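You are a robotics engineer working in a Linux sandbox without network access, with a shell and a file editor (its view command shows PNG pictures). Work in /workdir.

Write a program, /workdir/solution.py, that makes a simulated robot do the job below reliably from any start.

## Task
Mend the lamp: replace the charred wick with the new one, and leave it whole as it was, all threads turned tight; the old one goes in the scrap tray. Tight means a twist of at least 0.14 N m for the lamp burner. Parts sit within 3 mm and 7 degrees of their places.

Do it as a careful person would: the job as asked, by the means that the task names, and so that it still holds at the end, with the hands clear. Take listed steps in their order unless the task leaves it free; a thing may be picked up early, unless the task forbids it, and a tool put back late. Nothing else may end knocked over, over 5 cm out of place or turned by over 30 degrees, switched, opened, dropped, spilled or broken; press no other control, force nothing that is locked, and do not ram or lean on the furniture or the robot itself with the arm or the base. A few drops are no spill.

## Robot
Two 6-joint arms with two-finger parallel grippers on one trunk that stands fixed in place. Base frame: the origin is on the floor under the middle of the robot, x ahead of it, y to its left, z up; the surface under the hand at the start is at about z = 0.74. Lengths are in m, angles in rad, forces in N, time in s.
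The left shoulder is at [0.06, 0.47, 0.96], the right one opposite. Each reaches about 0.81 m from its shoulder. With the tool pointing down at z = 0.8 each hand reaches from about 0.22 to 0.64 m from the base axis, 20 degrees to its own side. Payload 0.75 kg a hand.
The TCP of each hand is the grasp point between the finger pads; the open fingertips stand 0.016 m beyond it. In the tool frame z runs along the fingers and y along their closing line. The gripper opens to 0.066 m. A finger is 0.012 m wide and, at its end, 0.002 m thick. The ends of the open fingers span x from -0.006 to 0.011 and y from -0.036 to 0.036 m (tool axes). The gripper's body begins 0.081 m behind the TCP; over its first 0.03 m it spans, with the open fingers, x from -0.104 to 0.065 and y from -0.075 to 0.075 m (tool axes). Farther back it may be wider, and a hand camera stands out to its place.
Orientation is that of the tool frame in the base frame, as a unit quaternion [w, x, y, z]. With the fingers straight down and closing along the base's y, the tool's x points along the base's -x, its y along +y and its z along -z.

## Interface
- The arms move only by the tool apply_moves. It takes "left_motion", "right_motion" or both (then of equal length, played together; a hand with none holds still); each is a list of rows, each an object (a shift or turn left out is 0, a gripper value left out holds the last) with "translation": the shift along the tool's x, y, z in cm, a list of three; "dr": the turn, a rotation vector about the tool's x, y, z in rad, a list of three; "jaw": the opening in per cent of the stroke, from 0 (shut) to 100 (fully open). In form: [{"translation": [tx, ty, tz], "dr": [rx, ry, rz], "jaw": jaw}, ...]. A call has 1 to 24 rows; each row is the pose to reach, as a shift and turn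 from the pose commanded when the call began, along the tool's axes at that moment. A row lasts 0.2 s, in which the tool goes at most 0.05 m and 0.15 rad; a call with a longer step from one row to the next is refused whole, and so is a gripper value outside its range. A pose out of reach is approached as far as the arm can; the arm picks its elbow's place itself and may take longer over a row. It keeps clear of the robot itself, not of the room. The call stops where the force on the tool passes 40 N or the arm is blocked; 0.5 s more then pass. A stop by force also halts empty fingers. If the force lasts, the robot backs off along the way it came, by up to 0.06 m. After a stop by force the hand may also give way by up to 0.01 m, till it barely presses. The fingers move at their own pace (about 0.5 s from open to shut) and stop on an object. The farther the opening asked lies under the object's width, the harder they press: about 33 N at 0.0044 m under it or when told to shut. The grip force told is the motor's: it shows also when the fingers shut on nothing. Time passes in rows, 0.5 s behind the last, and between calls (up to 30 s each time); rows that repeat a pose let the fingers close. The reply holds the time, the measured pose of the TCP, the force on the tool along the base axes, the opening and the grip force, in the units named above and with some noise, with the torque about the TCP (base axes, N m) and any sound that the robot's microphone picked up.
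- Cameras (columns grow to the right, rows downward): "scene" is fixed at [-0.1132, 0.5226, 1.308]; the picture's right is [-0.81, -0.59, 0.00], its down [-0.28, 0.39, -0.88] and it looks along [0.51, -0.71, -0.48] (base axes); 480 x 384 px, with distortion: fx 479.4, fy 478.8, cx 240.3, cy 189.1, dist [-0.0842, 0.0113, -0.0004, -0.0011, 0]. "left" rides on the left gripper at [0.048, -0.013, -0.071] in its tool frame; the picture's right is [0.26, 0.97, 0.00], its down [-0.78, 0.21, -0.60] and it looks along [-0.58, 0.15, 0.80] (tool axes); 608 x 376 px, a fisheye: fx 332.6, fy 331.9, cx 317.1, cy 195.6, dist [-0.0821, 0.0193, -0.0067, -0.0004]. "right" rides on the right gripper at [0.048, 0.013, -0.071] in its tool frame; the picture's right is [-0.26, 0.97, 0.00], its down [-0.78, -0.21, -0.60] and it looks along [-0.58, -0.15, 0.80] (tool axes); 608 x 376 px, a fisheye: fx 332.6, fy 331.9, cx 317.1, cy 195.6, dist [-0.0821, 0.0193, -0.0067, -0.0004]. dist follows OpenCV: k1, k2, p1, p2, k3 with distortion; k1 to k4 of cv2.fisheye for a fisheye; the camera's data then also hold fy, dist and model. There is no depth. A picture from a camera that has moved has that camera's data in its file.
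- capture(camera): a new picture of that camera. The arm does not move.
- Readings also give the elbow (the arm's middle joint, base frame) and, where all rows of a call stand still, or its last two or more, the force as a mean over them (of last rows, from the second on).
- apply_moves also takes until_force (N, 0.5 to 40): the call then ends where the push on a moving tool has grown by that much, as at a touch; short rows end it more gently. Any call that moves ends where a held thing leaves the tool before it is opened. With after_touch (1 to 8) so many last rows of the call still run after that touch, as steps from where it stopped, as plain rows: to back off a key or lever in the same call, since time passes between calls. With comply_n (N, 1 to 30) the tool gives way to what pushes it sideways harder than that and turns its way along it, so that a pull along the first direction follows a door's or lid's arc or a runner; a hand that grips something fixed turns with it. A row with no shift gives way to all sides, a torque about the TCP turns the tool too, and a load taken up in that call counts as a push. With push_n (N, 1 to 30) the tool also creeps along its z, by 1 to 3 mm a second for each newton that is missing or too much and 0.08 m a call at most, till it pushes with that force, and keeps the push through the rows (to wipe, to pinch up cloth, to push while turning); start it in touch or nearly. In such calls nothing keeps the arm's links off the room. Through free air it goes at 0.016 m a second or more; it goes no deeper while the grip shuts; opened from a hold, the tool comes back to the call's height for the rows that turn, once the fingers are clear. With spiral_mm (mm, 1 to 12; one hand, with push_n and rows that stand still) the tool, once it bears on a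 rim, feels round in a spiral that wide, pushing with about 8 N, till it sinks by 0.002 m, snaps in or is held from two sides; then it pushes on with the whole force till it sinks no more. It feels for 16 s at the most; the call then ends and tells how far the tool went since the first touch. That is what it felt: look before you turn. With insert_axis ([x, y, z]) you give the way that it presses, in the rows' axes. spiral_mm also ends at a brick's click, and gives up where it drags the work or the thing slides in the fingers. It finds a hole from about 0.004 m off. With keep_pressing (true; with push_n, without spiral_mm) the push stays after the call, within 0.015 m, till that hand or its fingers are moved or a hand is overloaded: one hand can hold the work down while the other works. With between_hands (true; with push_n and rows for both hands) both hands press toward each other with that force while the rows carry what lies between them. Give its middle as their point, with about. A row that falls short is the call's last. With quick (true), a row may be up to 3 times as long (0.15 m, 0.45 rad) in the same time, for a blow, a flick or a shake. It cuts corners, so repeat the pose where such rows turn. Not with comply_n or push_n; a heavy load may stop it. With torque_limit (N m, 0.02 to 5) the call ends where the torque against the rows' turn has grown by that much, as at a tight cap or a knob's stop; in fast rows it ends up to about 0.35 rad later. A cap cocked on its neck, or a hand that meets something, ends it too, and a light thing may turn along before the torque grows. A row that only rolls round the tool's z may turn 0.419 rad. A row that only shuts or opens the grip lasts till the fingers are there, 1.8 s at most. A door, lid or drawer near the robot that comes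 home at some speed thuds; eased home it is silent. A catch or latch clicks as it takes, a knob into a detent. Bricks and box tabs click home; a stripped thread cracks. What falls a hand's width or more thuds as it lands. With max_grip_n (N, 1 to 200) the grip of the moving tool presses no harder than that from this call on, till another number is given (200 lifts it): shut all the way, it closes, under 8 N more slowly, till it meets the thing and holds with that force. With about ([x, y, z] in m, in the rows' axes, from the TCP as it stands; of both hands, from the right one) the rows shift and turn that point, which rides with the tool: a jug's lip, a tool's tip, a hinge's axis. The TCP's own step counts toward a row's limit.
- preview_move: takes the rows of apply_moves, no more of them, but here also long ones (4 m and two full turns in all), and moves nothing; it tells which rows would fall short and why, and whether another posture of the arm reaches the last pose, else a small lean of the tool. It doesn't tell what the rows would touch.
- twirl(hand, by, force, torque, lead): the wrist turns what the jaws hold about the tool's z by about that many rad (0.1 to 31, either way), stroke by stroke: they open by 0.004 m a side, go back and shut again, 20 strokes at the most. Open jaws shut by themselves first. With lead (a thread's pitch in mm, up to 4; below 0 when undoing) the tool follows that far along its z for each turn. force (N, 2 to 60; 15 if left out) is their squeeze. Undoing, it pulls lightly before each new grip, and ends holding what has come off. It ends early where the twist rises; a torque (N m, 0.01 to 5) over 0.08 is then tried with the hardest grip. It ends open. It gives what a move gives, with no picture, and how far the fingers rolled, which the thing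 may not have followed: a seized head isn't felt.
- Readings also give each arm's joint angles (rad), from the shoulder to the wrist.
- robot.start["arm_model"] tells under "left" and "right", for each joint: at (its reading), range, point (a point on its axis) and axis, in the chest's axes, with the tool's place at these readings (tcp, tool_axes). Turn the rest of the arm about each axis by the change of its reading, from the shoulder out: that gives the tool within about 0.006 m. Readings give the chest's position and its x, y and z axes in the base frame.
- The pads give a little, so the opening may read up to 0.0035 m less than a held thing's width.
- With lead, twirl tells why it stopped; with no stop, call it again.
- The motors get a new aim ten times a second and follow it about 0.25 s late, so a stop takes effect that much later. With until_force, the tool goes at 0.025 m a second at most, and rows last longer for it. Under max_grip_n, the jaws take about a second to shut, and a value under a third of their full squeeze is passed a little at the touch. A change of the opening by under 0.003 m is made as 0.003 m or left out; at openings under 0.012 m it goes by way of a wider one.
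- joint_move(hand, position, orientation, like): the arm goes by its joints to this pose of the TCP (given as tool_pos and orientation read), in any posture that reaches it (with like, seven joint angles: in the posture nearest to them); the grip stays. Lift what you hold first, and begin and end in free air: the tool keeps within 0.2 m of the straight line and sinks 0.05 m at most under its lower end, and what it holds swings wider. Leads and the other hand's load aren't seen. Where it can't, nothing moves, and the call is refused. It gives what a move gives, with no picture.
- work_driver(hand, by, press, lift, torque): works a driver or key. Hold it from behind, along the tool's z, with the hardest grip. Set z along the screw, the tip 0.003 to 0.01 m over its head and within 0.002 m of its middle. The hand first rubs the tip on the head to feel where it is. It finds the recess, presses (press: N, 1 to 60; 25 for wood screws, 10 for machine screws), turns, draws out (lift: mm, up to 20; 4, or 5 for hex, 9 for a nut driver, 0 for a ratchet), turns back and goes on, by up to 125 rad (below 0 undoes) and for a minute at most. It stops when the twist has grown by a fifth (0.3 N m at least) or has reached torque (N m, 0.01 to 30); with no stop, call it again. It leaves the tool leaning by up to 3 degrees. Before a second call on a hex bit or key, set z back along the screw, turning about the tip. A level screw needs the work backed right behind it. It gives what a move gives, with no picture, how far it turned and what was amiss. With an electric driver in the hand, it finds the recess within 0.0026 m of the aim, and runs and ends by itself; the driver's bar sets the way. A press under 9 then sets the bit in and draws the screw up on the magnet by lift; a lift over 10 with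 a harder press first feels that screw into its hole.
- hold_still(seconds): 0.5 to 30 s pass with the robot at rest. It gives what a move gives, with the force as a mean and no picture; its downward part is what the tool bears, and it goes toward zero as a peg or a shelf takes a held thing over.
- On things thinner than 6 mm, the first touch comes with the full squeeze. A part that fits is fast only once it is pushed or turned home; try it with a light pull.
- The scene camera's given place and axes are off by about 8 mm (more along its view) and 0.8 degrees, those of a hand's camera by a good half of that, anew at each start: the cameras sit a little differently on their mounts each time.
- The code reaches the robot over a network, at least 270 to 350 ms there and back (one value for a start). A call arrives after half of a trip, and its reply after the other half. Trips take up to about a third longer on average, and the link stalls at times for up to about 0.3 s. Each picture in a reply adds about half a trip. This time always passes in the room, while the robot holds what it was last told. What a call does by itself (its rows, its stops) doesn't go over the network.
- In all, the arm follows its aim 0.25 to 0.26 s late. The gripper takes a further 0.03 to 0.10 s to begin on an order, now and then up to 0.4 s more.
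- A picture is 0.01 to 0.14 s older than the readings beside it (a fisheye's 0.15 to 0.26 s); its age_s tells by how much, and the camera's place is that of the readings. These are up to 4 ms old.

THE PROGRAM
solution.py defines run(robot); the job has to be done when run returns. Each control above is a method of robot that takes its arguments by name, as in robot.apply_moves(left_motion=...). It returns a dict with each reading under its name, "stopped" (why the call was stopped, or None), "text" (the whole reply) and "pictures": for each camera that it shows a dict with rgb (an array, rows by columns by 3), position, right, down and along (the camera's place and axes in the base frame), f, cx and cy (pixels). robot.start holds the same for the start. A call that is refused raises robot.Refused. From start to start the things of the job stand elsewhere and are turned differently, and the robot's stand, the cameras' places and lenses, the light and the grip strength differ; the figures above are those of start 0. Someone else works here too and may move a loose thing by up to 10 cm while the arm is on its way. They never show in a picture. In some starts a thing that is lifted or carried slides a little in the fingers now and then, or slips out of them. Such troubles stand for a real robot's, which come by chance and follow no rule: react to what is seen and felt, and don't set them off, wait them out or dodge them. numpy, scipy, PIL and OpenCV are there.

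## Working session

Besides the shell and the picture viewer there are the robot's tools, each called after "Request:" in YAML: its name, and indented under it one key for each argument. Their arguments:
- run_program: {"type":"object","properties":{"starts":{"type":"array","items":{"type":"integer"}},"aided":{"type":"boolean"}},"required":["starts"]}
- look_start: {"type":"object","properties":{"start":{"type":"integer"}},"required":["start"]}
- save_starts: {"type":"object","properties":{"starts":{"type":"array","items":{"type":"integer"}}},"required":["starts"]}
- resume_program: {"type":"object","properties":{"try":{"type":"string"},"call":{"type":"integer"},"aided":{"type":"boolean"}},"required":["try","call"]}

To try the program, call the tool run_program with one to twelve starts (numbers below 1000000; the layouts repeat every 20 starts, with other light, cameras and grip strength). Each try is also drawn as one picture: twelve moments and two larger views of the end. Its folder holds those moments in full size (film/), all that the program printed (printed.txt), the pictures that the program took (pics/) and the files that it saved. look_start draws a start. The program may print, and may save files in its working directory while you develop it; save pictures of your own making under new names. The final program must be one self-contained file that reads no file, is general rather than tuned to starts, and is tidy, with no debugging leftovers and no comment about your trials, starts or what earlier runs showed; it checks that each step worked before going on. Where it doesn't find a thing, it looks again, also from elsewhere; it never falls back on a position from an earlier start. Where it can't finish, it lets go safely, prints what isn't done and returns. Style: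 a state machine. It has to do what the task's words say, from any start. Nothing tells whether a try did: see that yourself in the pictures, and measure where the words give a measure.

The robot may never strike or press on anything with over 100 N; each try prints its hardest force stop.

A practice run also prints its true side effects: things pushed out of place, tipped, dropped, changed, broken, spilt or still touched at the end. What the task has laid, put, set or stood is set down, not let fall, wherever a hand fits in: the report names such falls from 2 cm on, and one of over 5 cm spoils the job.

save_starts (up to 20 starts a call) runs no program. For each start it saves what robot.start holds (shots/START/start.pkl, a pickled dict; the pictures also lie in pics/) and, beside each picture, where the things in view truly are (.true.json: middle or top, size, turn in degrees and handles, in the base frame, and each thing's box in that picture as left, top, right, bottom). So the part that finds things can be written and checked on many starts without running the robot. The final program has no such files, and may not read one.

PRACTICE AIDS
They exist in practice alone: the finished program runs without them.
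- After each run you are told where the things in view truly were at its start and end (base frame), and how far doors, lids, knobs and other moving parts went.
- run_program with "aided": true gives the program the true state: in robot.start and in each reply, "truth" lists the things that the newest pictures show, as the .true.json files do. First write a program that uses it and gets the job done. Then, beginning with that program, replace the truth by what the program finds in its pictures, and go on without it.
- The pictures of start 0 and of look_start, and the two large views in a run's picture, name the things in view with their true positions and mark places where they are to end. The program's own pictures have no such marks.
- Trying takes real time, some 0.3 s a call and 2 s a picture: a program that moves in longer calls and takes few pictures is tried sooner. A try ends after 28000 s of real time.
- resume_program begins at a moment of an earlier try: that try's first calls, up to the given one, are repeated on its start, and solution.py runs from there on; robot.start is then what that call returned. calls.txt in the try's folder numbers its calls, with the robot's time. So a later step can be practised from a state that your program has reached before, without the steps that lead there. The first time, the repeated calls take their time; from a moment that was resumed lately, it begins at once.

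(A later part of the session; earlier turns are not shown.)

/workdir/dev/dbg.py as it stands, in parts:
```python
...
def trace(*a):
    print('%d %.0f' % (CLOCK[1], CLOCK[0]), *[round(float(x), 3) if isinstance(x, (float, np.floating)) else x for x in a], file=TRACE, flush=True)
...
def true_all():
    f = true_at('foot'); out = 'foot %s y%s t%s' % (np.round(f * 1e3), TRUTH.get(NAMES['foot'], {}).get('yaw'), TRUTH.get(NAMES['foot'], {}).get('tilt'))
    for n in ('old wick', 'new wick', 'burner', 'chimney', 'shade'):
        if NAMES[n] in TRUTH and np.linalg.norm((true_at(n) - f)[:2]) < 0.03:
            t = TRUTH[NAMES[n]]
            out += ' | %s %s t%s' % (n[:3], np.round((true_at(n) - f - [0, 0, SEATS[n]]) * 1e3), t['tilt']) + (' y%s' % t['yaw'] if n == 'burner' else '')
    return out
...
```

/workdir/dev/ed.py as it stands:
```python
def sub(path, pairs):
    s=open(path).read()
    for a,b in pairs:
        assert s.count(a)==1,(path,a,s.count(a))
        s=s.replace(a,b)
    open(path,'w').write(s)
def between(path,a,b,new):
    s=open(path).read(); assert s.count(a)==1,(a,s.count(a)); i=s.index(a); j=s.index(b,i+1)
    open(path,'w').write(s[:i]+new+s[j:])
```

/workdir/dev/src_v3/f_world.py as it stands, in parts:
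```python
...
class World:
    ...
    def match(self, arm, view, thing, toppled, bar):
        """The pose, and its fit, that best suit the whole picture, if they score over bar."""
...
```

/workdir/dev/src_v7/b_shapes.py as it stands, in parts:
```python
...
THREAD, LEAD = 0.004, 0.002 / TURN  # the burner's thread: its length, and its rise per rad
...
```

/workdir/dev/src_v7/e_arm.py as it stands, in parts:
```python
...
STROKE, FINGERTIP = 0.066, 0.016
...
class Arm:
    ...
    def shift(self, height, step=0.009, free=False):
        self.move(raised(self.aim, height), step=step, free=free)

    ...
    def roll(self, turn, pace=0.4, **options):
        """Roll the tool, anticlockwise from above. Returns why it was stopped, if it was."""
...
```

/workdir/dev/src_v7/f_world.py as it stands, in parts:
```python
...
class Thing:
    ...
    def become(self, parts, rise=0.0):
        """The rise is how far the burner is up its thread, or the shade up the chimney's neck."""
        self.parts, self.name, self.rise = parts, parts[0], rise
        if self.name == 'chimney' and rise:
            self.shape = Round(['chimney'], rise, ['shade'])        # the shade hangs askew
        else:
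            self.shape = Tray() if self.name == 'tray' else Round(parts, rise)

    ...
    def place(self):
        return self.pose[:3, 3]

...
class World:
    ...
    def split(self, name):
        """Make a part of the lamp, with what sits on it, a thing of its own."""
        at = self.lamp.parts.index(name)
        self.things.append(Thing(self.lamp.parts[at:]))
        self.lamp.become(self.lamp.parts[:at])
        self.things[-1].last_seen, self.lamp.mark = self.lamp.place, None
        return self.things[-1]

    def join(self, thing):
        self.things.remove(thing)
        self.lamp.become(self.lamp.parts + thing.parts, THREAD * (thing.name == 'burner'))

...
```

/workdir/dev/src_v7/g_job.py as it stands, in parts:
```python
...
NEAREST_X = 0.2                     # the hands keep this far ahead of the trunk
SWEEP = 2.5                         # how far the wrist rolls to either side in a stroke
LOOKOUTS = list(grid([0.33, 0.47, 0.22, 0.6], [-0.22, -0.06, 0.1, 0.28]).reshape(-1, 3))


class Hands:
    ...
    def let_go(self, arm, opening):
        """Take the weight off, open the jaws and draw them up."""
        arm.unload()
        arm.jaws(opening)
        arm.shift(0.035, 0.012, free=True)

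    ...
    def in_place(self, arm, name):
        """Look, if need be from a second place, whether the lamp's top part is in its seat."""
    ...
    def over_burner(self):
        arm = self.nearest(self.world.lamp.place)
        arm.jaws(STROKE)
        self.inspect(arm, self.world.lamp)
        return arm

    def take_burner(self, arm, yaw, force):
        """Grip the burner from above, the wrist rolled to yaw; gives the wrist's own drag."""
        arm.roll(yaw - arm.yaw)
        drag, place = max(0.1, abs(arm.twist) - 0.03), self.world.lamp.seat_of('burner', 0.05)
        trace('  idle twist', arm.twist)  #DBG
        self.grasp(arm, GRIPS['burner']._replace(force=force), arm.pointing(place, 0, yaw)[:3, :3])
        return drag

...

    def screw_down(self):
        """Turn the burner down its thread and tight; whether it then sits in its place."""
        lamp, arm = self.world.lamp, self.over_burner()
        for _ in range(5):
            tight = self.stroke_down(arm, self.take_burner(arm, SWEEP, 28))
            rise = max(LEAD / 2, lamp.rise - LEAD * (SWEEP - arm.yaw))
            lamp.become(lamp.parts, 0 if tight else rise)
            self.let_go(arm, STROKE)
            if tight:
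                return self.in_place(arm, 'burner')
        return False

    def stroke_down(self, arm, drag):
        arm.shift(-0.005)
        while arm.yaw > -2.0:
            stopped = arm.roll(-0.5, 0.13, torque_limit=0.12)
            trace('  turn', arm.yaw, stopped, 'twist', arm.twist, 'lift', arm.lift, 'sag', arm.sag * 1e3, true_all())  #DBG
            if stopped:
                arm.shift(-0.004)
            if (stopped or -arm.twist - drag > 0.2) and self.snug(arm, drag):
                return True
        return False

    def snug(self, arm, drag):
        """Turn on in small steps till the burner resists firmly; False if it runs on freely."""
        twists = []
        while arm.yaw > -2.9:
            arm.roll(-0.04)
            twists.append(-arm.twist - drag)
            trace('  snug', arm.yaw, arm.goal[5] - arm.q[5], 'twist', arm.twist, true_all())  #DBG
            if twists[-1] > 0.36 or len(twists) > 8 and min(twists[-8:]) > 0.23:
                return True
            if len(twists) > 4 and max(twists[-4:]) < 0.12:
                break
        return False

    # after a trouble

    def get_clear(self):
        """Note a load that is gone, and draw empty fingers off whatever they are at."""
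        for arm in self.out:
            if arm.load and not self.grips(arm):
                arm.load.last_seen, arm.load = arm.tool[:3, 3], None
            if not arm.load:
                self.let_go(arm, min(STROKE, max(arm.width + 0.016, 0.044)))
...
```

```bash
cd /workdir && for d in runs/033* runs/034*; do python3 - "$d" <<'EOF'
import sys,re
d=sys.argv[1]
L=[l.split() for l in open(d+'/calls.txt').read().splitlines() if re.match(r'\d+ ',l)]
t=[float(l[1]) for l in L]
best=cur=0;at=0
for i in range(1,len(L)):
    if L[i][3]=='apply_moves' and 1.3<t[i]-t[i-1]<1.9: cur+=1
    else: cur=0
    if cur>best: best,at=cur,i
print(d[5:],len(L),'calls; longest run of short calls',best,'ending at',at)
EOF
done
```

```text
033_start100 439 calls; longest run of short calls 5 ending at 28
033_start101 462 calls; longest run of short calls 9 ending at 438
033_start102 388 calls; longest run of short calls 8 ending at 332
033_start103 393 calls; longest run of short calls 5 ending at 24
033_start104 422 calls; longest run of short calls 7 ending at 186
033_start105 495 calls; longest run of short calls 8 ending at 423
033_start106 377 calls; longest run of short calls 9 ending at 198
033_start107 430 calls; longest run of short calls 11 ending at 288
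033_start108 410 calls; longest run of short calls 6 ending at 365
033_start109 451 calls; longest run of short calls 10 ending at 190
034_start110 377 calls; longest run of short calls 7 ending at 331
034_start111 335 calls; longest run of short calls 6 ending at 291
034_start112 417 calls; longest run of short calls 10 ending at 369
034_start113 505 calls; longest run of short calls 15 ending at 220
034_start114 406 calls; longest run of short calls 5 ending at 359
034_start115 566 calls; longest run of short calls 7 ending at 238
034_start116 362 calls; longest run of short calls 8 ending at 191
034_start117 390 calls; longest run of short calls 6 ending at 185
034_start118 349 calls; longest run of short calls 8 ending at 307
034_start119 389 calls; longest run of short calls 7 ending at 255
```

```bash
cd /workdir && cat runs/034_start113/printed.txt; ls runs/034_start113 runs/034_start113/film; python3 - <<'EOF'
import re
L=[l.split() for l in open('runs/034_start113/calls.txt').read().splitlines() if re.match(r'\d+ ',l)]
t=[float(l[1]) for l in L]
print(' '.join(f"{i}:{'C' if L[i][3]=='capture' else ''}{t[i]-t[i-1]:.1f}" for i in range(340,len(L))))
EOF
```

```text
tighten_burner: the foot is not where it was
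The lamp is mended.
runs/034_start113:
calls.txt
film
film.png
pics
printed.txt
solution.py

runs/034_start113/film:
00_0s.png
01_38s.png
02_74s.png
03_109s.png
04_154s.png
05_219s.png
06_276s.png
07_381s.png
08_530s.png
09_656s.png
10_765s.png
11_871s.png
340:1.7 341:1.1 342:3.7 343:2.1 344:2.2 345:2.1 346:2.1 347:2.1 348:2.1 349:2.1 350:2.1 351:1.1 352:2.4 353:1.6 354:3.6 355:1.6 356:1.1 357:1.7 358:C0.5 359:2.1 360:1.1 361:1.8 362:1.3 363:3.3 364:2.1 365:2.1 366:2.1 367:2.1 368:2.0 369:2.2 370:2.0 371:1.2 372:1.4 373:1.5 374:1.5 375:1.5 376:1.5 377:1.5 378:1.5 379:1.6 380:1.4 381:1.7 382:2.0 383:1.6 384:1.6 385:1.5 386:2.1 387:1.5 388:1.5 389:1.5 390:1.5 391:1.5 392:1.4 393:1.6 394:1.5 395:1.5 396:1.9 397:1.5 398:1.6 399:1.4 400:2.0 401:1.6 402:1.7 403:1.5 404:1.1 405:1.5 406:1.6 407:3.9 408:1.7 409:1.1 410:1.6 411:1.4 412:1.7 413:1.4 414:1.7 415:1.3 416:1.7 417:C0.4 418:1.6 419:1.2 420:1.6 421:5.8 422:3.7 423:1.6 424:C0.4 425:2.7 426:1.7 427:C0.4 428:5.6 429:1.7 430:C0.4 431:2.3 432:5.5 433:2.0 434:C0.5 435:3.1 436:1.9 437:1.2 438:1.8 439:1.3 440:1.7 441:1.3 442:1.7 443:1.3 444:1.8 445:C0.6 446:2.2 447:1.2 448:1.9 449:1.0 450:1.5 451:1.2 452:1.4 453:1.5 454:1.1 455:1.3 456:1.5 457:C0.4 458:1.8 459:5.8 460:1.8 461:1.8 462:C0.3 463:2.2 464:1.1 465:1.7 466:1.3 467:1.7 468:C0.4 469:2.2 470:1.0 471:1.3 472:1.5 473:C0.4 474:6.2 475:3.2 476:1.7 477:C0.4 478:4.6 479:1.1 480:2.0 481:1.3 482:1.9 483:1.3 484:1.9 485:C0.6 486:2.0 487:1.4 488:1.2 489:1.2 490:1.4 491:1.1 492:1.2 493:2.1 494:1.5 495:2.8 496:1.7 497:C0.5 498:1.8 499:5.2 500:3.1 501:1.6 502:C0.4 503:C0.9 504:3.7
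```

```bash
cd /workdir && cat build.py dev/freeze.py dev/ed.py; ls dev; cat dev/harness.py 2>/dev/null | head -150
```

```text
import sys,glob,re,os
mode=sys.argv[1]
files=sorted(glob.glob('src/*.py'))
src=''.join(open(f).read() for f in files)
if mode=='final':
    src=''.join(l for l in src.splitlines(True) if '#DBG' not in l)
else:
    fz=repr((sys.argv[2],int(sys.argv[3]),sys.argv[4] if len(sys.argv)>4 else 'next')) if len(sys.argv)>3 else 'None'
    src+=open('dev/dbg.py').read()+'FROZEN = '+fz+'\nDROPS = '+os.environ.get('DROPS','None')+'\n'
open('solution.py','w').write(src); compile(src,'solution.py','exec'); print(len(src.splitlines()),'lines')
# freeze.py RUN CALL : replay the run with its own source up to CALL, and pickle the Mender
import sys,pickle,os
RUN,CALL=sys.argv[1],int(sys.argv[2])
os.makedirs('/tmp/rp_'+RUN,exist_ok=True); os.makedirs('/workdir/dev/frozen',exist_ok=True)
text=open(f'/workdir/runs/{RUN}/solution.py').read(); os.chdir('/tmp/rp_'+RUN)
exec(text)
L=pickle.load(open(f'/workdir/runs/{RUN}/log.pkl','rb'))
class Done(BaseException): pass
class R:
    class Refused(Exception): pass
    def __getattr__(s,n): raise Done()
if globals().get('FROZEN'):
    tap=Tap(R(),L[:CALL+1],FROZEN[1]); m=thaw(tap)
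else:
    tap=Tap(R(),L[:CALL+1]); m=Mender(tap)
if 'rig' in globals(): rig(m)
try: m.run()
except Done: pass
m.robot=None; m.troubles=[]; m.mishaps=None
m.hands.__dict__.pop('cross',None); m.__dict__.pop('next_state',None)
for a in m.hands.arms: a.robot=None
for g in m.world.glimpses: g[-2].image=None
if L[0][0]=='start': pickle.dump(L[0][2]['pictures'],open('/workdir/dev/frozen/%s_pics.pkl'%RUN[-7:].lstrip('_'),'wb'))
pickle.dump((m,dict(TRUTH)),open(f'/workdir/dev/frozen/{RUN}_{CALL}.pkl','wb'))
print(CLOCK,[(t.parts,t.pose is None) for t in m.world.things],[a.load and a.load.name for a in m.hands.arms])
def sub(path, pairs):
    s=open(path).read()
    for a,b in pairs:
        assert s.count(a)==1,(path,a,s.count(a))
        s=s.replace(a,b)
    open(path,'w').write(s)
def between(path,a,b,new):
    s=open(path).read(); assert s.count(a)==1,(a,s.count(a)); i=s.index(a); j=s.index(b,i+1)
    open(path,'w').write(s[:i]+new+s[j:])
ba.py
ba2.py
bands.py
col.pkl
col.py
dbg.py
e1.py
e2.py
e3.py
e4.py
e5.py
e6.py
e7.py
ed.py
final_v7.py
fing.pkl
fing.py
freeze.py
frozen
fz.py
g_v1.py
geo.py
kin.py
lastwick.py
lay.py
lg.py
lib.py
lint.py
list.py
load.py
m2.py
mk.py
mont.py
off.pkl
off.py
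off2.py
p6.py
p7.py
pv.py
rec.sh
rp.py
rp2.py
s1.py
s2.py
s3.py
s4.py
s5.py
s6.py
set1.py
snap
snap.py
snugs.py
sor.py
src_v2
src_v3
src_v4
src_v5
src_v6
src_v7
sum.sh
t1.py
t2.py
t3.py
t4.py
t5.py
t6.py
tight.py
tr.sh
v1.py
v2.py
vis.py
wickchk.py
```

```bash
cd /workdir && cat dev/dbg.py
```

```text
# ---- development only
import pickle, os, time as _time
np.set_printoptions(precision=2, suppress=True, linewidth=200)
TRUTH, LOG, CLOCK = {}, [], [0.0, 0, 0]
NAMES = {'foot': 'paraffin lamp foot', 'old wick': 'charred wick', 'new wick': 'new wick', 'burner': 'lamp burner',
         'chimney': 'lamp chimney', 'shade': 'lamp shade', 'tray': 'scrap tray'}
TRACE = open('trace.txt', 'w')
def trace(*a):
    print('%d %.0f' % (CLOCK[1], CLOCK[0]), *[round(float(x), 3) if isinstance(x, (float, np.floating)) else x for x in a], file=TRACE, flush=True)
def true_at(n):
    t = TRUTH.get(NAMES[n])
    return np.array(t['centre'][:2] + [t['foot_top_z'][0]]) if t else np.full(3, np.nan)
def true_all():
    f = true_at('foot'); out = 'foot %s y%s t%s' % (np.round(f * 1e3), TRUTH.get(NAMES['foot'], {}).get('yaw'), TRUTH.get(NAMES['foot'], {}).get('tilt'))
    for n in ('old wick', 'new wick', 'burner', 'chimney', 'shade'):
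        if NAMES[n] in TRUTH and np.linalg.norm((true_at(n) - f)[:2]) < 0.03:
            t = TRUTH[NAMES[n]]
            out += ' | %s %s t%s' % (n[:3], np.round((true_at(n) - f - [0, 0, SEATS[n]]) * 1e3), t['tilt']) + (' y%s' % t['yaw'] if n == 'burner' else '')
    return out
def true_loose():
    return ' | '.join('%s %s t%s' % (n, np.round(true_at(n) * 1e3), TRUTH[NAMES[n]].get('tilt')) for n in NAMES if NAMES[n] in TRUTH)
def save_room(room, cost, barred):
    im = np.dstack([np.clip(room * 3000 + 60, 0, 255) * (room > 0), ~barred * np.clip(255 - 600 * (cost - cost[~barred].min()), 40, 255), (room <= 0) * 60]).astype(np.uint8)
    cv2.imwrite('room%d.png' % CLOCK[1], cv2.resize(im[::-1, ::-1], None, fx=3, fy=3, interpolation=cv2.INTER_NEAREST))
class Tap:
    def __init__(s, robot, replay=None, first=0):
        s.robot = robot; s.Refused = robot.Refused; s.replay = list(replay or [])[first:]
        LOG.extend([('skip', {}, {})] * first)
        s.start = s.take('start', {}, s.replay.pop(0)[2] if s.replay else robot.start)
    def take(s, name, kw, r):
        t = r.get('truth', [])
        for x in (t if isinstance(t, list) else t['things']): TRUTH[x['name']] = x
        CLOCK[0] = r.get('time_s', CLOCK[0]); CLOCK[1] = len(LOG); LOG.append((name, kw, r)); return r
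    def __getattr__(s, name):
        def call(**kw):
            if s.replay:
                n, k, r = s.replay.pop(0); assert n == name, (len(LOG), n, name); return s.take(name, kw, r)
            return s.take(name, kw, getattr(s.robot, name)(**kw))
        return call
def thaw(tap):
    class U(pickle.Unpickler):
        def find_class(s, mod, name): return globals()[name] if mod == '__main__' else super().find_class(mod, name)
    m, truth = U(open('/workdir/dev/frozen/%s_%d.pkl' % FROZEN[:2], 'rb')).load()
    TRUTH.update({**truth, **TRUTH}); m.robot = tap
    for a in m.hands.arms: a.robot = tap
    for k, v in dict(rng=np.random.default_rng(0), unrest=0.0).items(): m.hands.__dict__.setdefault(k, v)
    for i, g in enumerate(m.world.glimpses):
        if len(g) == 4:
            g[2].__class__ = Sight; g[2].arm, g[2].q = g[:2]; m.world.glimpses[i] = g[2:]
    if 'pictures' not in tap.start or len(tap.start['pictures']) < 3: tap.start = {**tap.start, 'pictures': pickle.load(open('/workdir/dev/frozen/%s_pics.pkl' % FROZEN[0][-7:].lstrip('_'), 'rb'))}
    m.world.map_room(); m.troubles = [None]
    for t in m.world.things: t.become(t.parts, t.rise if hasattr(t, 'rise') else t.undone * LEAD)
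    m.first_look = getattr(m, FROZEN[2]) if FROZEN[2] != 'next' else m.next_state
    return m
def rig(m):
    """Practice only: open the jaws part way through the n-th carry of a part, with a tilt."""
    if not DROPS: return
    key = int(abs(m.hands.arms[0].mount[0, 3]) * 1e7)
    plan = [list(d) for d in DROPS[key % len(DROPS)]]; trace('RIG', plan)
    hands = m.hands
    shifts = [d for d in plan if d[0] == 'shift']; next0 = m.next_state
    def next_state():
        state = next0()
        for d in list(shifts):
            if state.__name__ == d[1]:
                shifts.remove(d); t = m.world.host(d[2]); t.pose = pose([d[3], d[4], 0]) @ t.pose; t.mark = None; trace('SHIFTED', d)
        return state
    if shifts: m.next_state = next_state
    def cross(arm, target):
        for d in plan:
            if arm.load and arm.load.name == d[0] and distance(target[:3, 3], arm.aim[:3, 3]) > 0.07:
                d[1] -= 1
                if d[1] == 0:
                    move = arm.move
                    def cut(*T, **kw):
                        del arm.move
                        n = max(1, int(len(T) * d[2])); move(*T[:n], **kw)
                        if d[3]: move(raised(nudged(arm.aim, np.r_[0, 0, 0, d[3] * arm.aim[:3, 1]]), d[4]))
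                        arm.jaws(STROKE); arm.jaws(0, 10); trace('DROPPED', d, arm.tool[:3, 3])
                        if len(d) > 5:
                            arm.robot.hold_still(seconds=3); arm.jaws(STROKE); arm.robot.capture(camera='scene'); arm.robot.capture(camera=arm.name)
                            trace('LANDED', true_loose()); raise SystemExit
                        raise Halted('dropped on purpose')
                    arm.move = cut
        Hands.cross(hands, arm, target)
    hands.cross = cross
def run(robot):
    try:
        m = thaw(Tap(robot, None, FROZEN[1])) if FROZEN else Mender(Tap(robot))
        rig(m); m.run()
    except SystemExit: pass
    except Exception:
        import traceback; print(traceback.format_exc())
    finally:
        pickle.dump(LOG, open('log.pkl', 'wb')); trace('END', true_all(), true_loose())
```

```bash
cd /workdir && python3 - <<'EOF'
exec(open('dev/ed.py').read())
between('src/g_job.py','    def screw_down(self):','    # after a trouble','''    def screw_down(self):
        """Turn the burner down its thread and tight; whether it then sits in its place."""
        lamp, arm = self.world.lamp, self.over_burner()
        for _ in range(7):
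            tight = self.stroke_down(arm, self.take_burner(arm, SWEEP, 28))
            rise = max(LEAD / 2, lamp.rise - LEAD * (SWEEP - arm.yaw))
            lamp.become(lamp.parts, 0 if tight else rise)
            self.let_go(arm, STROKE)
            if tight:
                return self.in_place(arm, 'burner')
        return False

    def stroke_down(self, arm, drag):
        """One stroke, which ends where the burner stops running freely; whether it is tight."""
        arm.shift(-0.005)
        while arm.yaw > -2.0:
            stopped = arm.roll(-0.5, 0.13, torque_limit=0.12)
            trace('  turn', arm.yaw, stopped, 'twist', arm.twist, 'lift', arm.lift, 'sag', arm.sag * 1e3, true_all())  #DBG
            if stopped:
                arm.shift(-0.004)
            if stopped or -arm.twist - drag > FIRM:
                twists = self.snug(arm, drag)
                if twists.max() > HARD or np.sum(twists > FIRM) > 3:
                    return True
                if twists.mean() > FIRM / 2:
                    break
        return False

    def snug(self, arm, drag):
        """The twists met in a few small steps; slipping on any further would drag the lamp."""
        twists = [0.0]
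        while len(twists) <= 12 and twists[-1] <= HARD and arm.yaw > -2.9:
            arm.roll(-0.04)
            twists.append(-arm.twist - drag)
            trace('  snug', arm.yaw, arm.goal[5] - arm.q[5], 'twist', arm.twist, true_all())  #DBG
        return np.array(twists)

''')
sub('src/g_job.py',[("""SWEEP = 2.5                         # how far the wrist rolls to either side in a stroke
""","""SWEEP = 2.5                         # how far the wrist rolls to either side in a stroke
FIRM, HARD = 0.2, 0.36              # twists (N m) that mean tight: if felt often, if felt once
""")])
EOF
python3 dev/freeze.py 035_start115 393; sed -n 283,293p runs/035_start115/trace.txt | cut -c1-150; grep -n STATE runs/035_start115/trace.txt | tail
```

```text
[646.6, 393, 0] [(['foot', 'new wick', 'burner'], False), (['tray'], False), (['chimney', 'shade'], False), (['old wick'], False)] [None, None]
389 639   turn -0.53 None twist -0.108 lift 7.6 sag 2.584 foot [510. 120. 740.] y-90.0 t0 | new [0. 1. 0.] t0 | bur [0. 0. 2.] t0 y127.0
390 641   turn -1.03 None twist -0.114 lift 4.6 sag 2.463 foot [510. 120. 740.] y-90.0 t0 | new [0. 1. 0.] t0 | bur [0. 0. 1.] t0 y98.0
391 643   turn -1.53 None twist -0.121 lift 5.3 sag 2.191 foot [510. 120. 740.] y-90.0 t0 | new [0. 1. 0.] t0 | bur [0. 0. 1.] t0 y70.0
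392 646   turn -2.03 None twist -0.121 lift 5.3 sag 2.154 foot [510. 120. 740.] y-90.0 t0 | new [0. 1. 0.] t0 | bur [0. 0. 1.] t0 y41.0
396 653   idle twist 0.128
399 657   settle [ 0.76  0.26 -0.47]
401 660   settle [ 0.06  0.07 -0.15]
402 660   seen l foot 0.334 moved [-0.03 -0.  ] res [ 0.16 -0.22 -0.03] [-0.08  0.21] err [-0.13 -0.52] mark 12
402 660   hover miss [ 0.04  0.08 -0.14] [ 0.15 -0.03  0.44]
405 666 closed burner 0.05 [ 0.5   0.56 -0.01] [-0.05  1.21  1.1 ] lift 0.0 foot [510. 120. 740.] y-90.0 t0 | new [0. 1. 0.] t0 | bur [0. 0. 1.] t0 y4
407 669   turn 1.964 None twist -0.174 lift 10.2 sag 4.423 foot [510. 120. 740.] y-90.0 t0 | new [0. 1. 0.] t0 | bur [0. 0. 1.] t0 y13.0
102:114 204 STATE set_aside
109:124 219 STATE scrap_old_wick
150:190 327 STATE fit_new_wick
215:290 480 STATE fit_burner
248:334 546 STATE tighten_burner
342:460 756 STATE recover
343:463 761 STATE search
348:473 784 STATE tighten_burner
370:503 831 STATE fit_chimney
398:547 904 STATE check
```

```bash
cd /workdir && python3 dev/freeze.py 035_start115 395 && python3 build.py dev 035_start115 395 tighten_burner && sed -i 's/self.take_burner(arm, SWEEP, 28)/self.take_burner(arm, SWEEP, 14)/' solution.py && grep -c "SWEEP, 14" solution.py
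```

```text
[649.4, 395, 0] [(['foot', 'new wick', 'burner'], False), (['tray'], False), (['chimney', 'shade'], False), (['old wick'], False)] [None, None]
2004 lines
1
```

Request:
resume_program:
  try: "035_start115"
  call: 395
  aided: true

```text
start 115: the program ran to its end; ended at 823 s after 100 calls; force stops 0; side effects: none; picture: runs/036_start115/film.png
truly, at the start (base frame, m): new wick middle [0.563, -0.164, 0.756], turned -4.0 degrees; lamp chimney middle [0.51, 0.12, 0.872], turned -90.0 degrees; lamp shade middle [0.51, 0.12, 0.88], turned -90.0 degrees; lamp burner middle [0.51, 0.12, 0.81], turned -90.0 degrees; lamp scrap top [0.432, -0.111, 0.744], turned 171.0 degrees; scrap tray middle [0.432, -0.111, 0.751], turned 171.0 degrees; paraffin lamp foot middle [0.51, 0.12, 0.786], turned -90.0 degrees
truly, at the end (base frame, m): lamp chimney middle [0.51, 0.121, 0.872], turned -88.0 degrees; lamp shade middle [0.51, 0.12, 0.88], turned -88.0 degrees; lamp burner middle [0.51, 0.12, 0.811], turned -159.0 degrees; charred wick middle [0.431, -0.111, 0.76], turned -116.0 degrees; lamp scrap top [0.433, -0.111, 0.744], turned 171.0 degrees; mould side middle [0.54, -0.412, 0.773], turned 180.0 degrees; mould side middle [0.54, -0.368, 0.773], turned 180.0 degrees; long divider middle [0.54, -0.459, 0.77], turned 0.0 degrees; clamping frame middle [0.452, -0.63, 0.757], turned -90.0 degrees; scrap tray middle [0.433, -0.111, 0.751], turned 171.0 degrees; paraffin lamp foot middle [0.51, 0.12, 0.786], turned -90.0 degrees
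The lamp is mended.
```

```bash
cd /workdir && grep  "idle twist\|  turn \|  snug\|stopped\|closed burner\|STATE" runs/036_start115/trace.txt | cut -c1-220 | head -60
```

```text
395 649 STATE tighten_burner
400 662   idle twist 0.103
422 693 closed burner 0.05 [0.86 0.07 0.24] [ 0.55 -0.53  0.99] lift 0.2 foot [510. 120. 740.] y-90.0 t0 | new [0. 1. 0.] t0 | bur [0. 0. 1.] t0 y41.0
424 698   turn 1.968 None twist -0.147 lift 7.7 sag 3.914 foot [510. 120. 740.] y-90.0 t0 | new [0. 1. 0.] t0 | bur [0. 0. 1.] t0 y14.0
425 700   turn 1.468 None twist -0.121 lift 7.1 sag 3.219 foot [510. 120. 740.] y-90.0 t0 | new [0. 1. 0.] t0 | bur [0. 0. 1.] t0 y-15.0
426 702   turn 0.968 None twist -0.132 lift 7.4 sag 2.522 foot [510. 120. 740.] y-90.0 t0 | new [0. 1. 0.] t0 | bur [0. 0. 1.] t0 y-43.0
427 704   turn 0.468 None twist -0.15 lift 7.1 sag 2.244 foot [510. 120. 740.] y-90.0 t0 | new [0. 1. 0.] t0 | bur [0. 0. 0.] t0 y-71.0
428 706   turn -0.032 None twist -0.142 lift 4.7 sag 1.999 foot [510. 120. 740.] y-90.0 t0 | new [0. 1. 0.] t0 | bur [0. 0. 0.] t0 y-100.0
429 708   turn -0.532 None twist -0.108 lift 4.5 sag 0.303 foot [510. 120. 740.] y-90.0 t0 | new [0. 1. 0.] t0 | bur [0. 0. 0.] t0 y-125.0
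430 711   turn -1.032 None twist -0.321 lift 3.3 sag -0.136 foot [510. 120. 740.] y-90.0 t0 | new [0. 1. 0.] t0 | bur [0. 0. 0.] t0 y-151.0
431 712   snug -1.072 -0.011 twist -0.286 foot [510. 120. 740.] y-90.0 t0 | new [0. 1. 0.] t0 | bur [0. 0. 0.] t0 y-153.0
432 714   snug -1.112 -0.012 twist -0.356 foot [510. 120. 740.] y-90.0 t0 | new [0. 1. 0.] t0 | bur [0. 0. 0.] t0 y-154.0
433 716   snug -1.152 -0.009 twist -0.345 foot [510. 120. 740.] y-90.0 t0 | new [0. 1. 0.] t0 | bur [0. 0. 0.] t0 y-157.0
434 717   snug -1.192 -0.014 twist -0.373 foot [510. 120. 740.] y-90.0 t0 | new [0. 1. 0.] t0 | bur [0. 0. 0.] t0 y-158.0
435 718   snug -1.232 -0.014 twist -0.394 foot [510. 120. 740.] y-90.0 t0 | new [0. 1. 0.] t0 | bur [0. 0. 0.] t0 y-159.0
436 720   snug -1.272 -0.015 twist -0.347 foot [510. 120. 740.] y-90.0 t0 | new [0. 1. 0.] t0 | bur [0. 0. 0.] t0 y-159.0
437 721   snug -1.312 -0.01 twist -0.293 foot [510. 120. 740.] y-90.0 t0 | new [0. 1. 0.] t0 | bur [0. 0. 0.] t0 y-159.0
438 723   snug -1.352 -0.013 twist -0.307 foot [510. 120. 740.] y-90.0 t0 | new [0. 1. 0.] t0 | bur [0. 0. 0.] t0 y-159.0
439 724   snug -1.392 -0.008 twist -0.169 foot [510. 120. 740.] y-90.0 t0 | new [0. 1. 0.] t0 | bur [0. 0. 0.] t0 y-159.0
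440 726   snug -1.432 -0.004 twist -0.189 foot [510. 120. 740.] y-90.0 t0 | new [0. 1. 0.] t0 | bur [0. 0. 0.] t0 y-159.0
441 728   snug -1.472 -0.008 twist -0.218 foot [510. 120. 740.] y-90.0 t0 | new [0. 1. 0.] t0 | bur [0. 0. 0.] t0 y-159.0
442 730   snug -1.512 -0.008 twist -0.304 foot [510. 120. 740.] y-90.0 t0 | new [0. 1. 0.] t0 | bur [0. 0. 0.] t0 y-159.0
446 734 STATE fit_chimney
488 803 STATE check
```

```bash
cd /workdir && python3 - <<'EOF'
exec(open('dev/ed.py').read())
between('src/g_job.py','    def screw_down(self):','    # after a trouble','''    def screw_down(self):
        """Turn the burner down its thread and tight; whether it then sits in its place."""
        lamp, arm, twists = self.world.lamp, self.over_burner(), [0.0]
        for _ in range(8):
            twists += self.stroke_down(arm, self.take_burner(arm, SWEEP, 28))
            tight = max(twists) > HARD or sum(twist > FIRM for twist in twists) > SNUG_STEPS
            rise = max(LEAD / 2, lamp.rise - LEAD * (SWEEP - arm.yaw))
            lamp.become(lamp.parts, 0 if tight else rise)
            self.let_go(arm, STROKE)
            if tight:
                return self.in_place(arm, 'burner')
        return False

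    def stroke_down(self, arm, drag):
        """One stroke, up to where the burner stops running freely; gives the twists met there."""
        arm.shift(-0.005)
        while arm.yaw > -2.0:
            stopped = arm.roll(-0.5, 0.13, torque_limit=0.12)
            trace('  turn', arm.yaw, stopped, 'twist', arm.twist, 'lift', arm.lift, 'sag', arm.sag * 1e3, true_all())  #DBG
            if stopped:
                arm.shift(-0.004)
            if stopped or -arm.twist - drag > FIRM:
                twists = self.snug(arm, drag)
                if max(twists) > FIRM:
                    return twists
        return []

    def snug(self, arm, drag):
        """Turn on by a few small steps only, as fingers that keep slipping drag the lamp away."""
        twists = []
        for _ in range(SNUG_STEPS):
            arm.roll(-0.04)
            twists.append(-arm.twist - drag)
            trace('  snug', arm.yaw, arm.goal[5] - arm.q[5], 'twist', arm.twist, true_all())  #DBG
            if twists[-1] > HARD or arm.yaw < -2.9:
                break
        return twists

''')
sub('src/g_job.py',[("""FIRM, HARD = 0.2, 0.36              # twists (N m) that mean tight: if felt often, if felt once
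""","""FIRM, HARD = 0.2, 0.36              # twists (N m) that mean tight: if felt often, if felt once
SNUG_STEPS = 12
""")])
EOF
python3 build.py dev 035_start115 395 tighten_burner && sed -i 's/self.take_burner(arm, SWEEP, 28)/self.take_burner(arm, SWEEP, 14)/' solution.py && grep -c "SWEEP, 14" solution.py
```

```text
2006 lines
1
```

Request:
resume_program:
  try: "035_start115"
  call: 395
  aided: true

```text
start 115: the program ran to its end; ended at 854 s after 115 calls; force stops 0; side effects: none; picture: runs/037_start115/film.png
truly, at the start (base frame, m): new wick middle [0.563, -0.164, 0.756], turned -4.0 degrees; lamp chimney middle [0.51, 0.12, 0.872], turned -90.0 degrees; lamp shade middle [0.51, 0.12, 0.88], turned -90.0 degrees; lamp burner middle [0.51, 0.12, 0.81], turned -90.0 degrees; lamp scrap top [0.432, -0.111, 0.744], turned 171.0 degrees; scrap tray middle [0.432, -0.111, 0.751], turned 171.0 degrees; paraffin lamp foot middle [0.51, 0.12, 0.786], turned -90.0 degrees
truly, at the end (base frame, m): lamp chimney middle [0.509, 0.12, 0.872], turned -85.0 degrees; lamp shade middle [0.509, 0.12, 0.88], turned -89.0 degrees; lamp burner middle [0.509, 0.12, 0.81], turned -164.0 degrees; charred wick middle [0.431, -0.111, 0.76], turned -116.0 degrees; lamp scrap top [0.433, -0.111, 0.744], turned 171.0 degrees; mould side middle [0.54, -0.412, 0.773], turned 180.0 degrees; mould side middle [0.54, -0.368, 0.773], turned 180.0 degrees; long divider middle [0.54, -0.459, 0.77], turned 0.0 degrees; clamping frame middle [0.452, -0.63, 0.757], turned -90.0 degrees; scrap tray middle [0.433, -0.111, 0.751], turned 171.0 degrees; paraffin lamp foot middle [0.509, 0.12, 0.786], turned -91.0 degrees
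fit_chimney: the chimney does not go into its seat
The lamp is mended.
```

```bash
cd /workdir && grep  "idle twist\|  turn \|  snug\|stopped\|closed\|STATE\|lower\|insert\|TROUBLE\|in hand\|hover\|seating" runs/037_start115/trace.txt | cut -c1-260 | tail -n +10
```

```text
422 697   turn -0.032 None twist -0.148 lift 7.0 sag 3.398 foot [510. 120. 740.] y-90.0 t0 | new [0. 1. 0.] t0 | bur [0. 0. 0.] t0 y-101.0
423 699   turn -0.532 None twist -0.132 lift 5.1 sag 2.404 foot [510. 120. 740.] y-90.0 t0 | new [0. 1. 0.] t0 | bur [0. 0. 0.] t0 y-129.0
424 702   turn -1.032 None twist -0.252 lift 4.4 sag 1.476 foot [510. 120. 740.] y-90.0 t0 | new [0. 1. 0.] t0 | bur [0. 0. 0.] t0 y-151.0
425 704   turn -1.532 None twist -0.29 lift 4.8 sag 0.408 foot [510. 120. 740.] y-90.0 t0 | new [0. 1. 0.] t0 | bur [0. 0. 0.] t0 y-164.0
426 707   turn -2.032 None twist -0.138 lift 2.1 sag 0.868 foot [509. 120. 740.] y-91.0 t0 | new [0. 0. 0.] t0 | bur [0. 0. 0.] t0 y-164.0
430 715   idle twist 0.088
436 722   hover miss [-0.21 -0.58 -0.68] [ 0.01 -0.22  0.36]
439 728 closed burner 0.051 [-0.22  0.4  -0.09] [-0.31  0.57 -0.28] lift 0.2 foot [509. 120. 740.] y-91.0 t0 | new [0. 0. 0.] t0 | bur [0. 0. 0.] t0 y-164.0
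441 730   stopped: stopped in row 3 (left hand): the torque grew by the amount asked; the commanded pose is now the measured one
441 730   turn 2.232 stopped in row 3 (left hand): the torque grew by the amount asked; the commanded pose is now the measured one twist 0.158 lift 0.4 sag 0.0 foot [509. 120. 740.] y-91.0 t0 | new [0. 0. 0.] t0 | bur [0. 0. 0.] t0 y-164.0
443 733   snug 2.192 -0.032 twist -0.497 foot [509. 120. 740.] y-91.0 t0 | new [0. 0. 0.] t0 | bur [0. 0. 0.] t0 y-164.0
447 737   seating burner 0.315 0.401 [ 0.09 -0.17 -0.24] 0.135 foot [509. 120. 740.] y-91.0 t0 | new [0. 0. 0.] t0 | bur [0. 0. 0.] t0 y-164.0
447 737 STATE fit_chimney
458 757   hover miss [ 0.33 -0.76  0.02] [ 0.   -0.02 -0.7 ]
461 763 closed chimney 0.034 [ 0.49 -0.35 -1.21] [ 1.18 -0.49 -1.69] lift -0.1 foot [509. 120. 740.] y-91.0 t0 | new [0. 0. 0.] t0 | bur [0. 0. 0.] t0 y-164.0
463 764   in hand chimney 0.352 1 [ 19.9   -0.23 112.13] [-9.95 -0.03] moved [-0.6  -0.07 -0.2 ] w 0.034
467 774   in hand chimney 0.306 1 [ 20.    -0.25 112.04] [-10.02  -0.02] moved [ 0.1  -0.02 -0.09] w 0.034
473 785   in hand chimney 0.383 1 [ 20.05  -0.23 111.96] [-10.06  -0.06] moved [ 0.05  0.02 -0.08] w 0.034
473 785   hover miss [0.12 0.34 2.06] [ 0.13  0.25 -0.74]
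473 785 insert chimney yaw 0.0 foot [509. 120. 740.] y-91.0 t0 | new [0. 0. 0.] t0 | bur [0. 0. 0.] t0 y-164.0 | chi [ 1.  1. 24.] t0 | sha [ 0.  1. 24.] t0
474 787   lower 10.0 height 87.088 off [0.19 0.56 5.21] lift 1.8 foot [509. 120. 740.] y-91.0 t0 | new [0. 0. 0.] t0 | bur [0. 0. 0.] t0 y-164.0 | chi [ 1.  1. 17.] t0 | sha [ 1.  1. 17.] t0
475 788   lower 5.0 height 82.91 off [0.66 0.45 6.02] lift 2.2 foot [509. 120. 740.] y-91.0 t0 | new [0. 0. 0.] t0 | bur [0. 0. 0.] t0 y-164.0 | chi [ 2.  1. 13.] t0 | sha [ 1.  1. 13.] t0
476 790 TROUBLE the chimney does not go into its seat foot [509. 120. 740.] y-91.0 t0 | new [0. 0. 0.] t0 | bur [0. 0. 0.] t0 y-164.0 | chi [ 1.  2. 37.] t0 | sha [ 1.  1. 37.] t0 foot [509. 120. 740.] t0 | old wick [ 431. -111.  744.] t0 | new wick [509. 120.
476 790 STATE recover
476 790 STATE fit_chimney
479 796   in hand chimney 0.357 1 [ 21.54  -0.34 113.69] [-10.46   0.01] moved [ 1.49 -0.11  1.74] w 0.034
491 817   in hand chimney 0.386 1 [ 21.47  -0.31 113.77] [-10.43  -0.02] moved [-0.07  0.03  0.08] w 0.034
491 817   hover miss [-0.75 -0.06  0.49] [-0.09  0.18 -0.03]
491 817 insert chimney yaw 0.0 foot [509. 120. 740.] y-91.0 t0 | new [0. 0. 0.] t0 | bur [0. 0. 0.] t0 y-164.0 | chi [ 0.  0. 22.] t0 | sha [-1.  0. 22.] t0
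492 819   lower 10.0 height 85.453 off [ 0.56 -1.15  3.64] lift 1.9 foot [509. 120. 740.] y-91.0 t0 | new [0. 0. 0.] t0 | bur [0. 0. 0.] t0 y-164.0 | chi [ 2. -1. 16.] t0 | sha [ 1. -1. 16.] t0
493 821   lower 5.0 height 78.027 off [-0.34 -0.16  1.16] lift 0.5 foot [509. 120. 740.] y-91.0 t0 | new [0. 0. 0.] t0 | bur [0. 0. 0.] t0 y-164.0 | chi [0. 0. 9.] t0 | sha [0. 0. 8.] t0
494 822   lower 5.0 height 73.501 off [ 0.02 -0.26  1.65] lift 2.5 foot [509. 120. 740.] y-91.0 t0 | new [0. 0. 0.] t0 | bur [0. 0. 0.] t0 y-164.0 | chi [1. 0. 4.] t0 | sha [0. 0. 4.] t0
495 823   lower 3.0 height 71.466 off [ 0.29 -0.73  2.61] lift 2.1 foot [509. 120. 740.] y-91.0 t0 | new [0. 0. 0.] t0 | bur [0. 0. 0.] t0 y-164.0 | chi [1. 0. 2.] t0 | sha [ 1. -1.  2.] t0
496 824   lower 3.0 height 69.758 off [ 1.36 -0.66  4.03] lift 9.5 foot [509. 120. 740.] y-91.0 t0 | new [0. 0. 0.] t0 | bur [0. 0. 0.] t0 y-164.0 | chi [ 1. -1.  0.] t1 | sha [ 1. -1.  0.] t1
497 825   lower 3.0 height 69.577 off [ 1.67 -1.15  6.97] lift 9.2 foot [509. 120. 740.] y-91.0 t0 | new [0. 0. 0.] t0 | bur [0. 0. 0.] t0 y-164.0 | chi [ 2. -1.  0.] t1 | sha [ 1. -1. -1.] t1
503 834   seating chimney 0.604 0.363 [-0.29  0.25  0.08] 0.183 foot [509. 120. 740.] y-91.0 t0 | new [0. 0. 0.] t0 | bur [0. 0. 0.] t0 y-164.0 | chi [0. 0. 0.] t0 | sha [0. 0. 0.] t0
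503 834 STATE check
```

```bash
cd /workdir && python3 build.py final && python3 dev/lint.py; cp solution.py dev/final_v8.py; rm -rf dev/src_v8; cp -r src dev/src_v8; md5sum solution.py; grep -n "DBG\|trace(\|open(\|truth" solution.py
```

```text
1874 lines
unused local outline {'eye'}
undefined set()
long []
2015eadb1bf6c9dbc1c32eb3a211e551  solution.py
```

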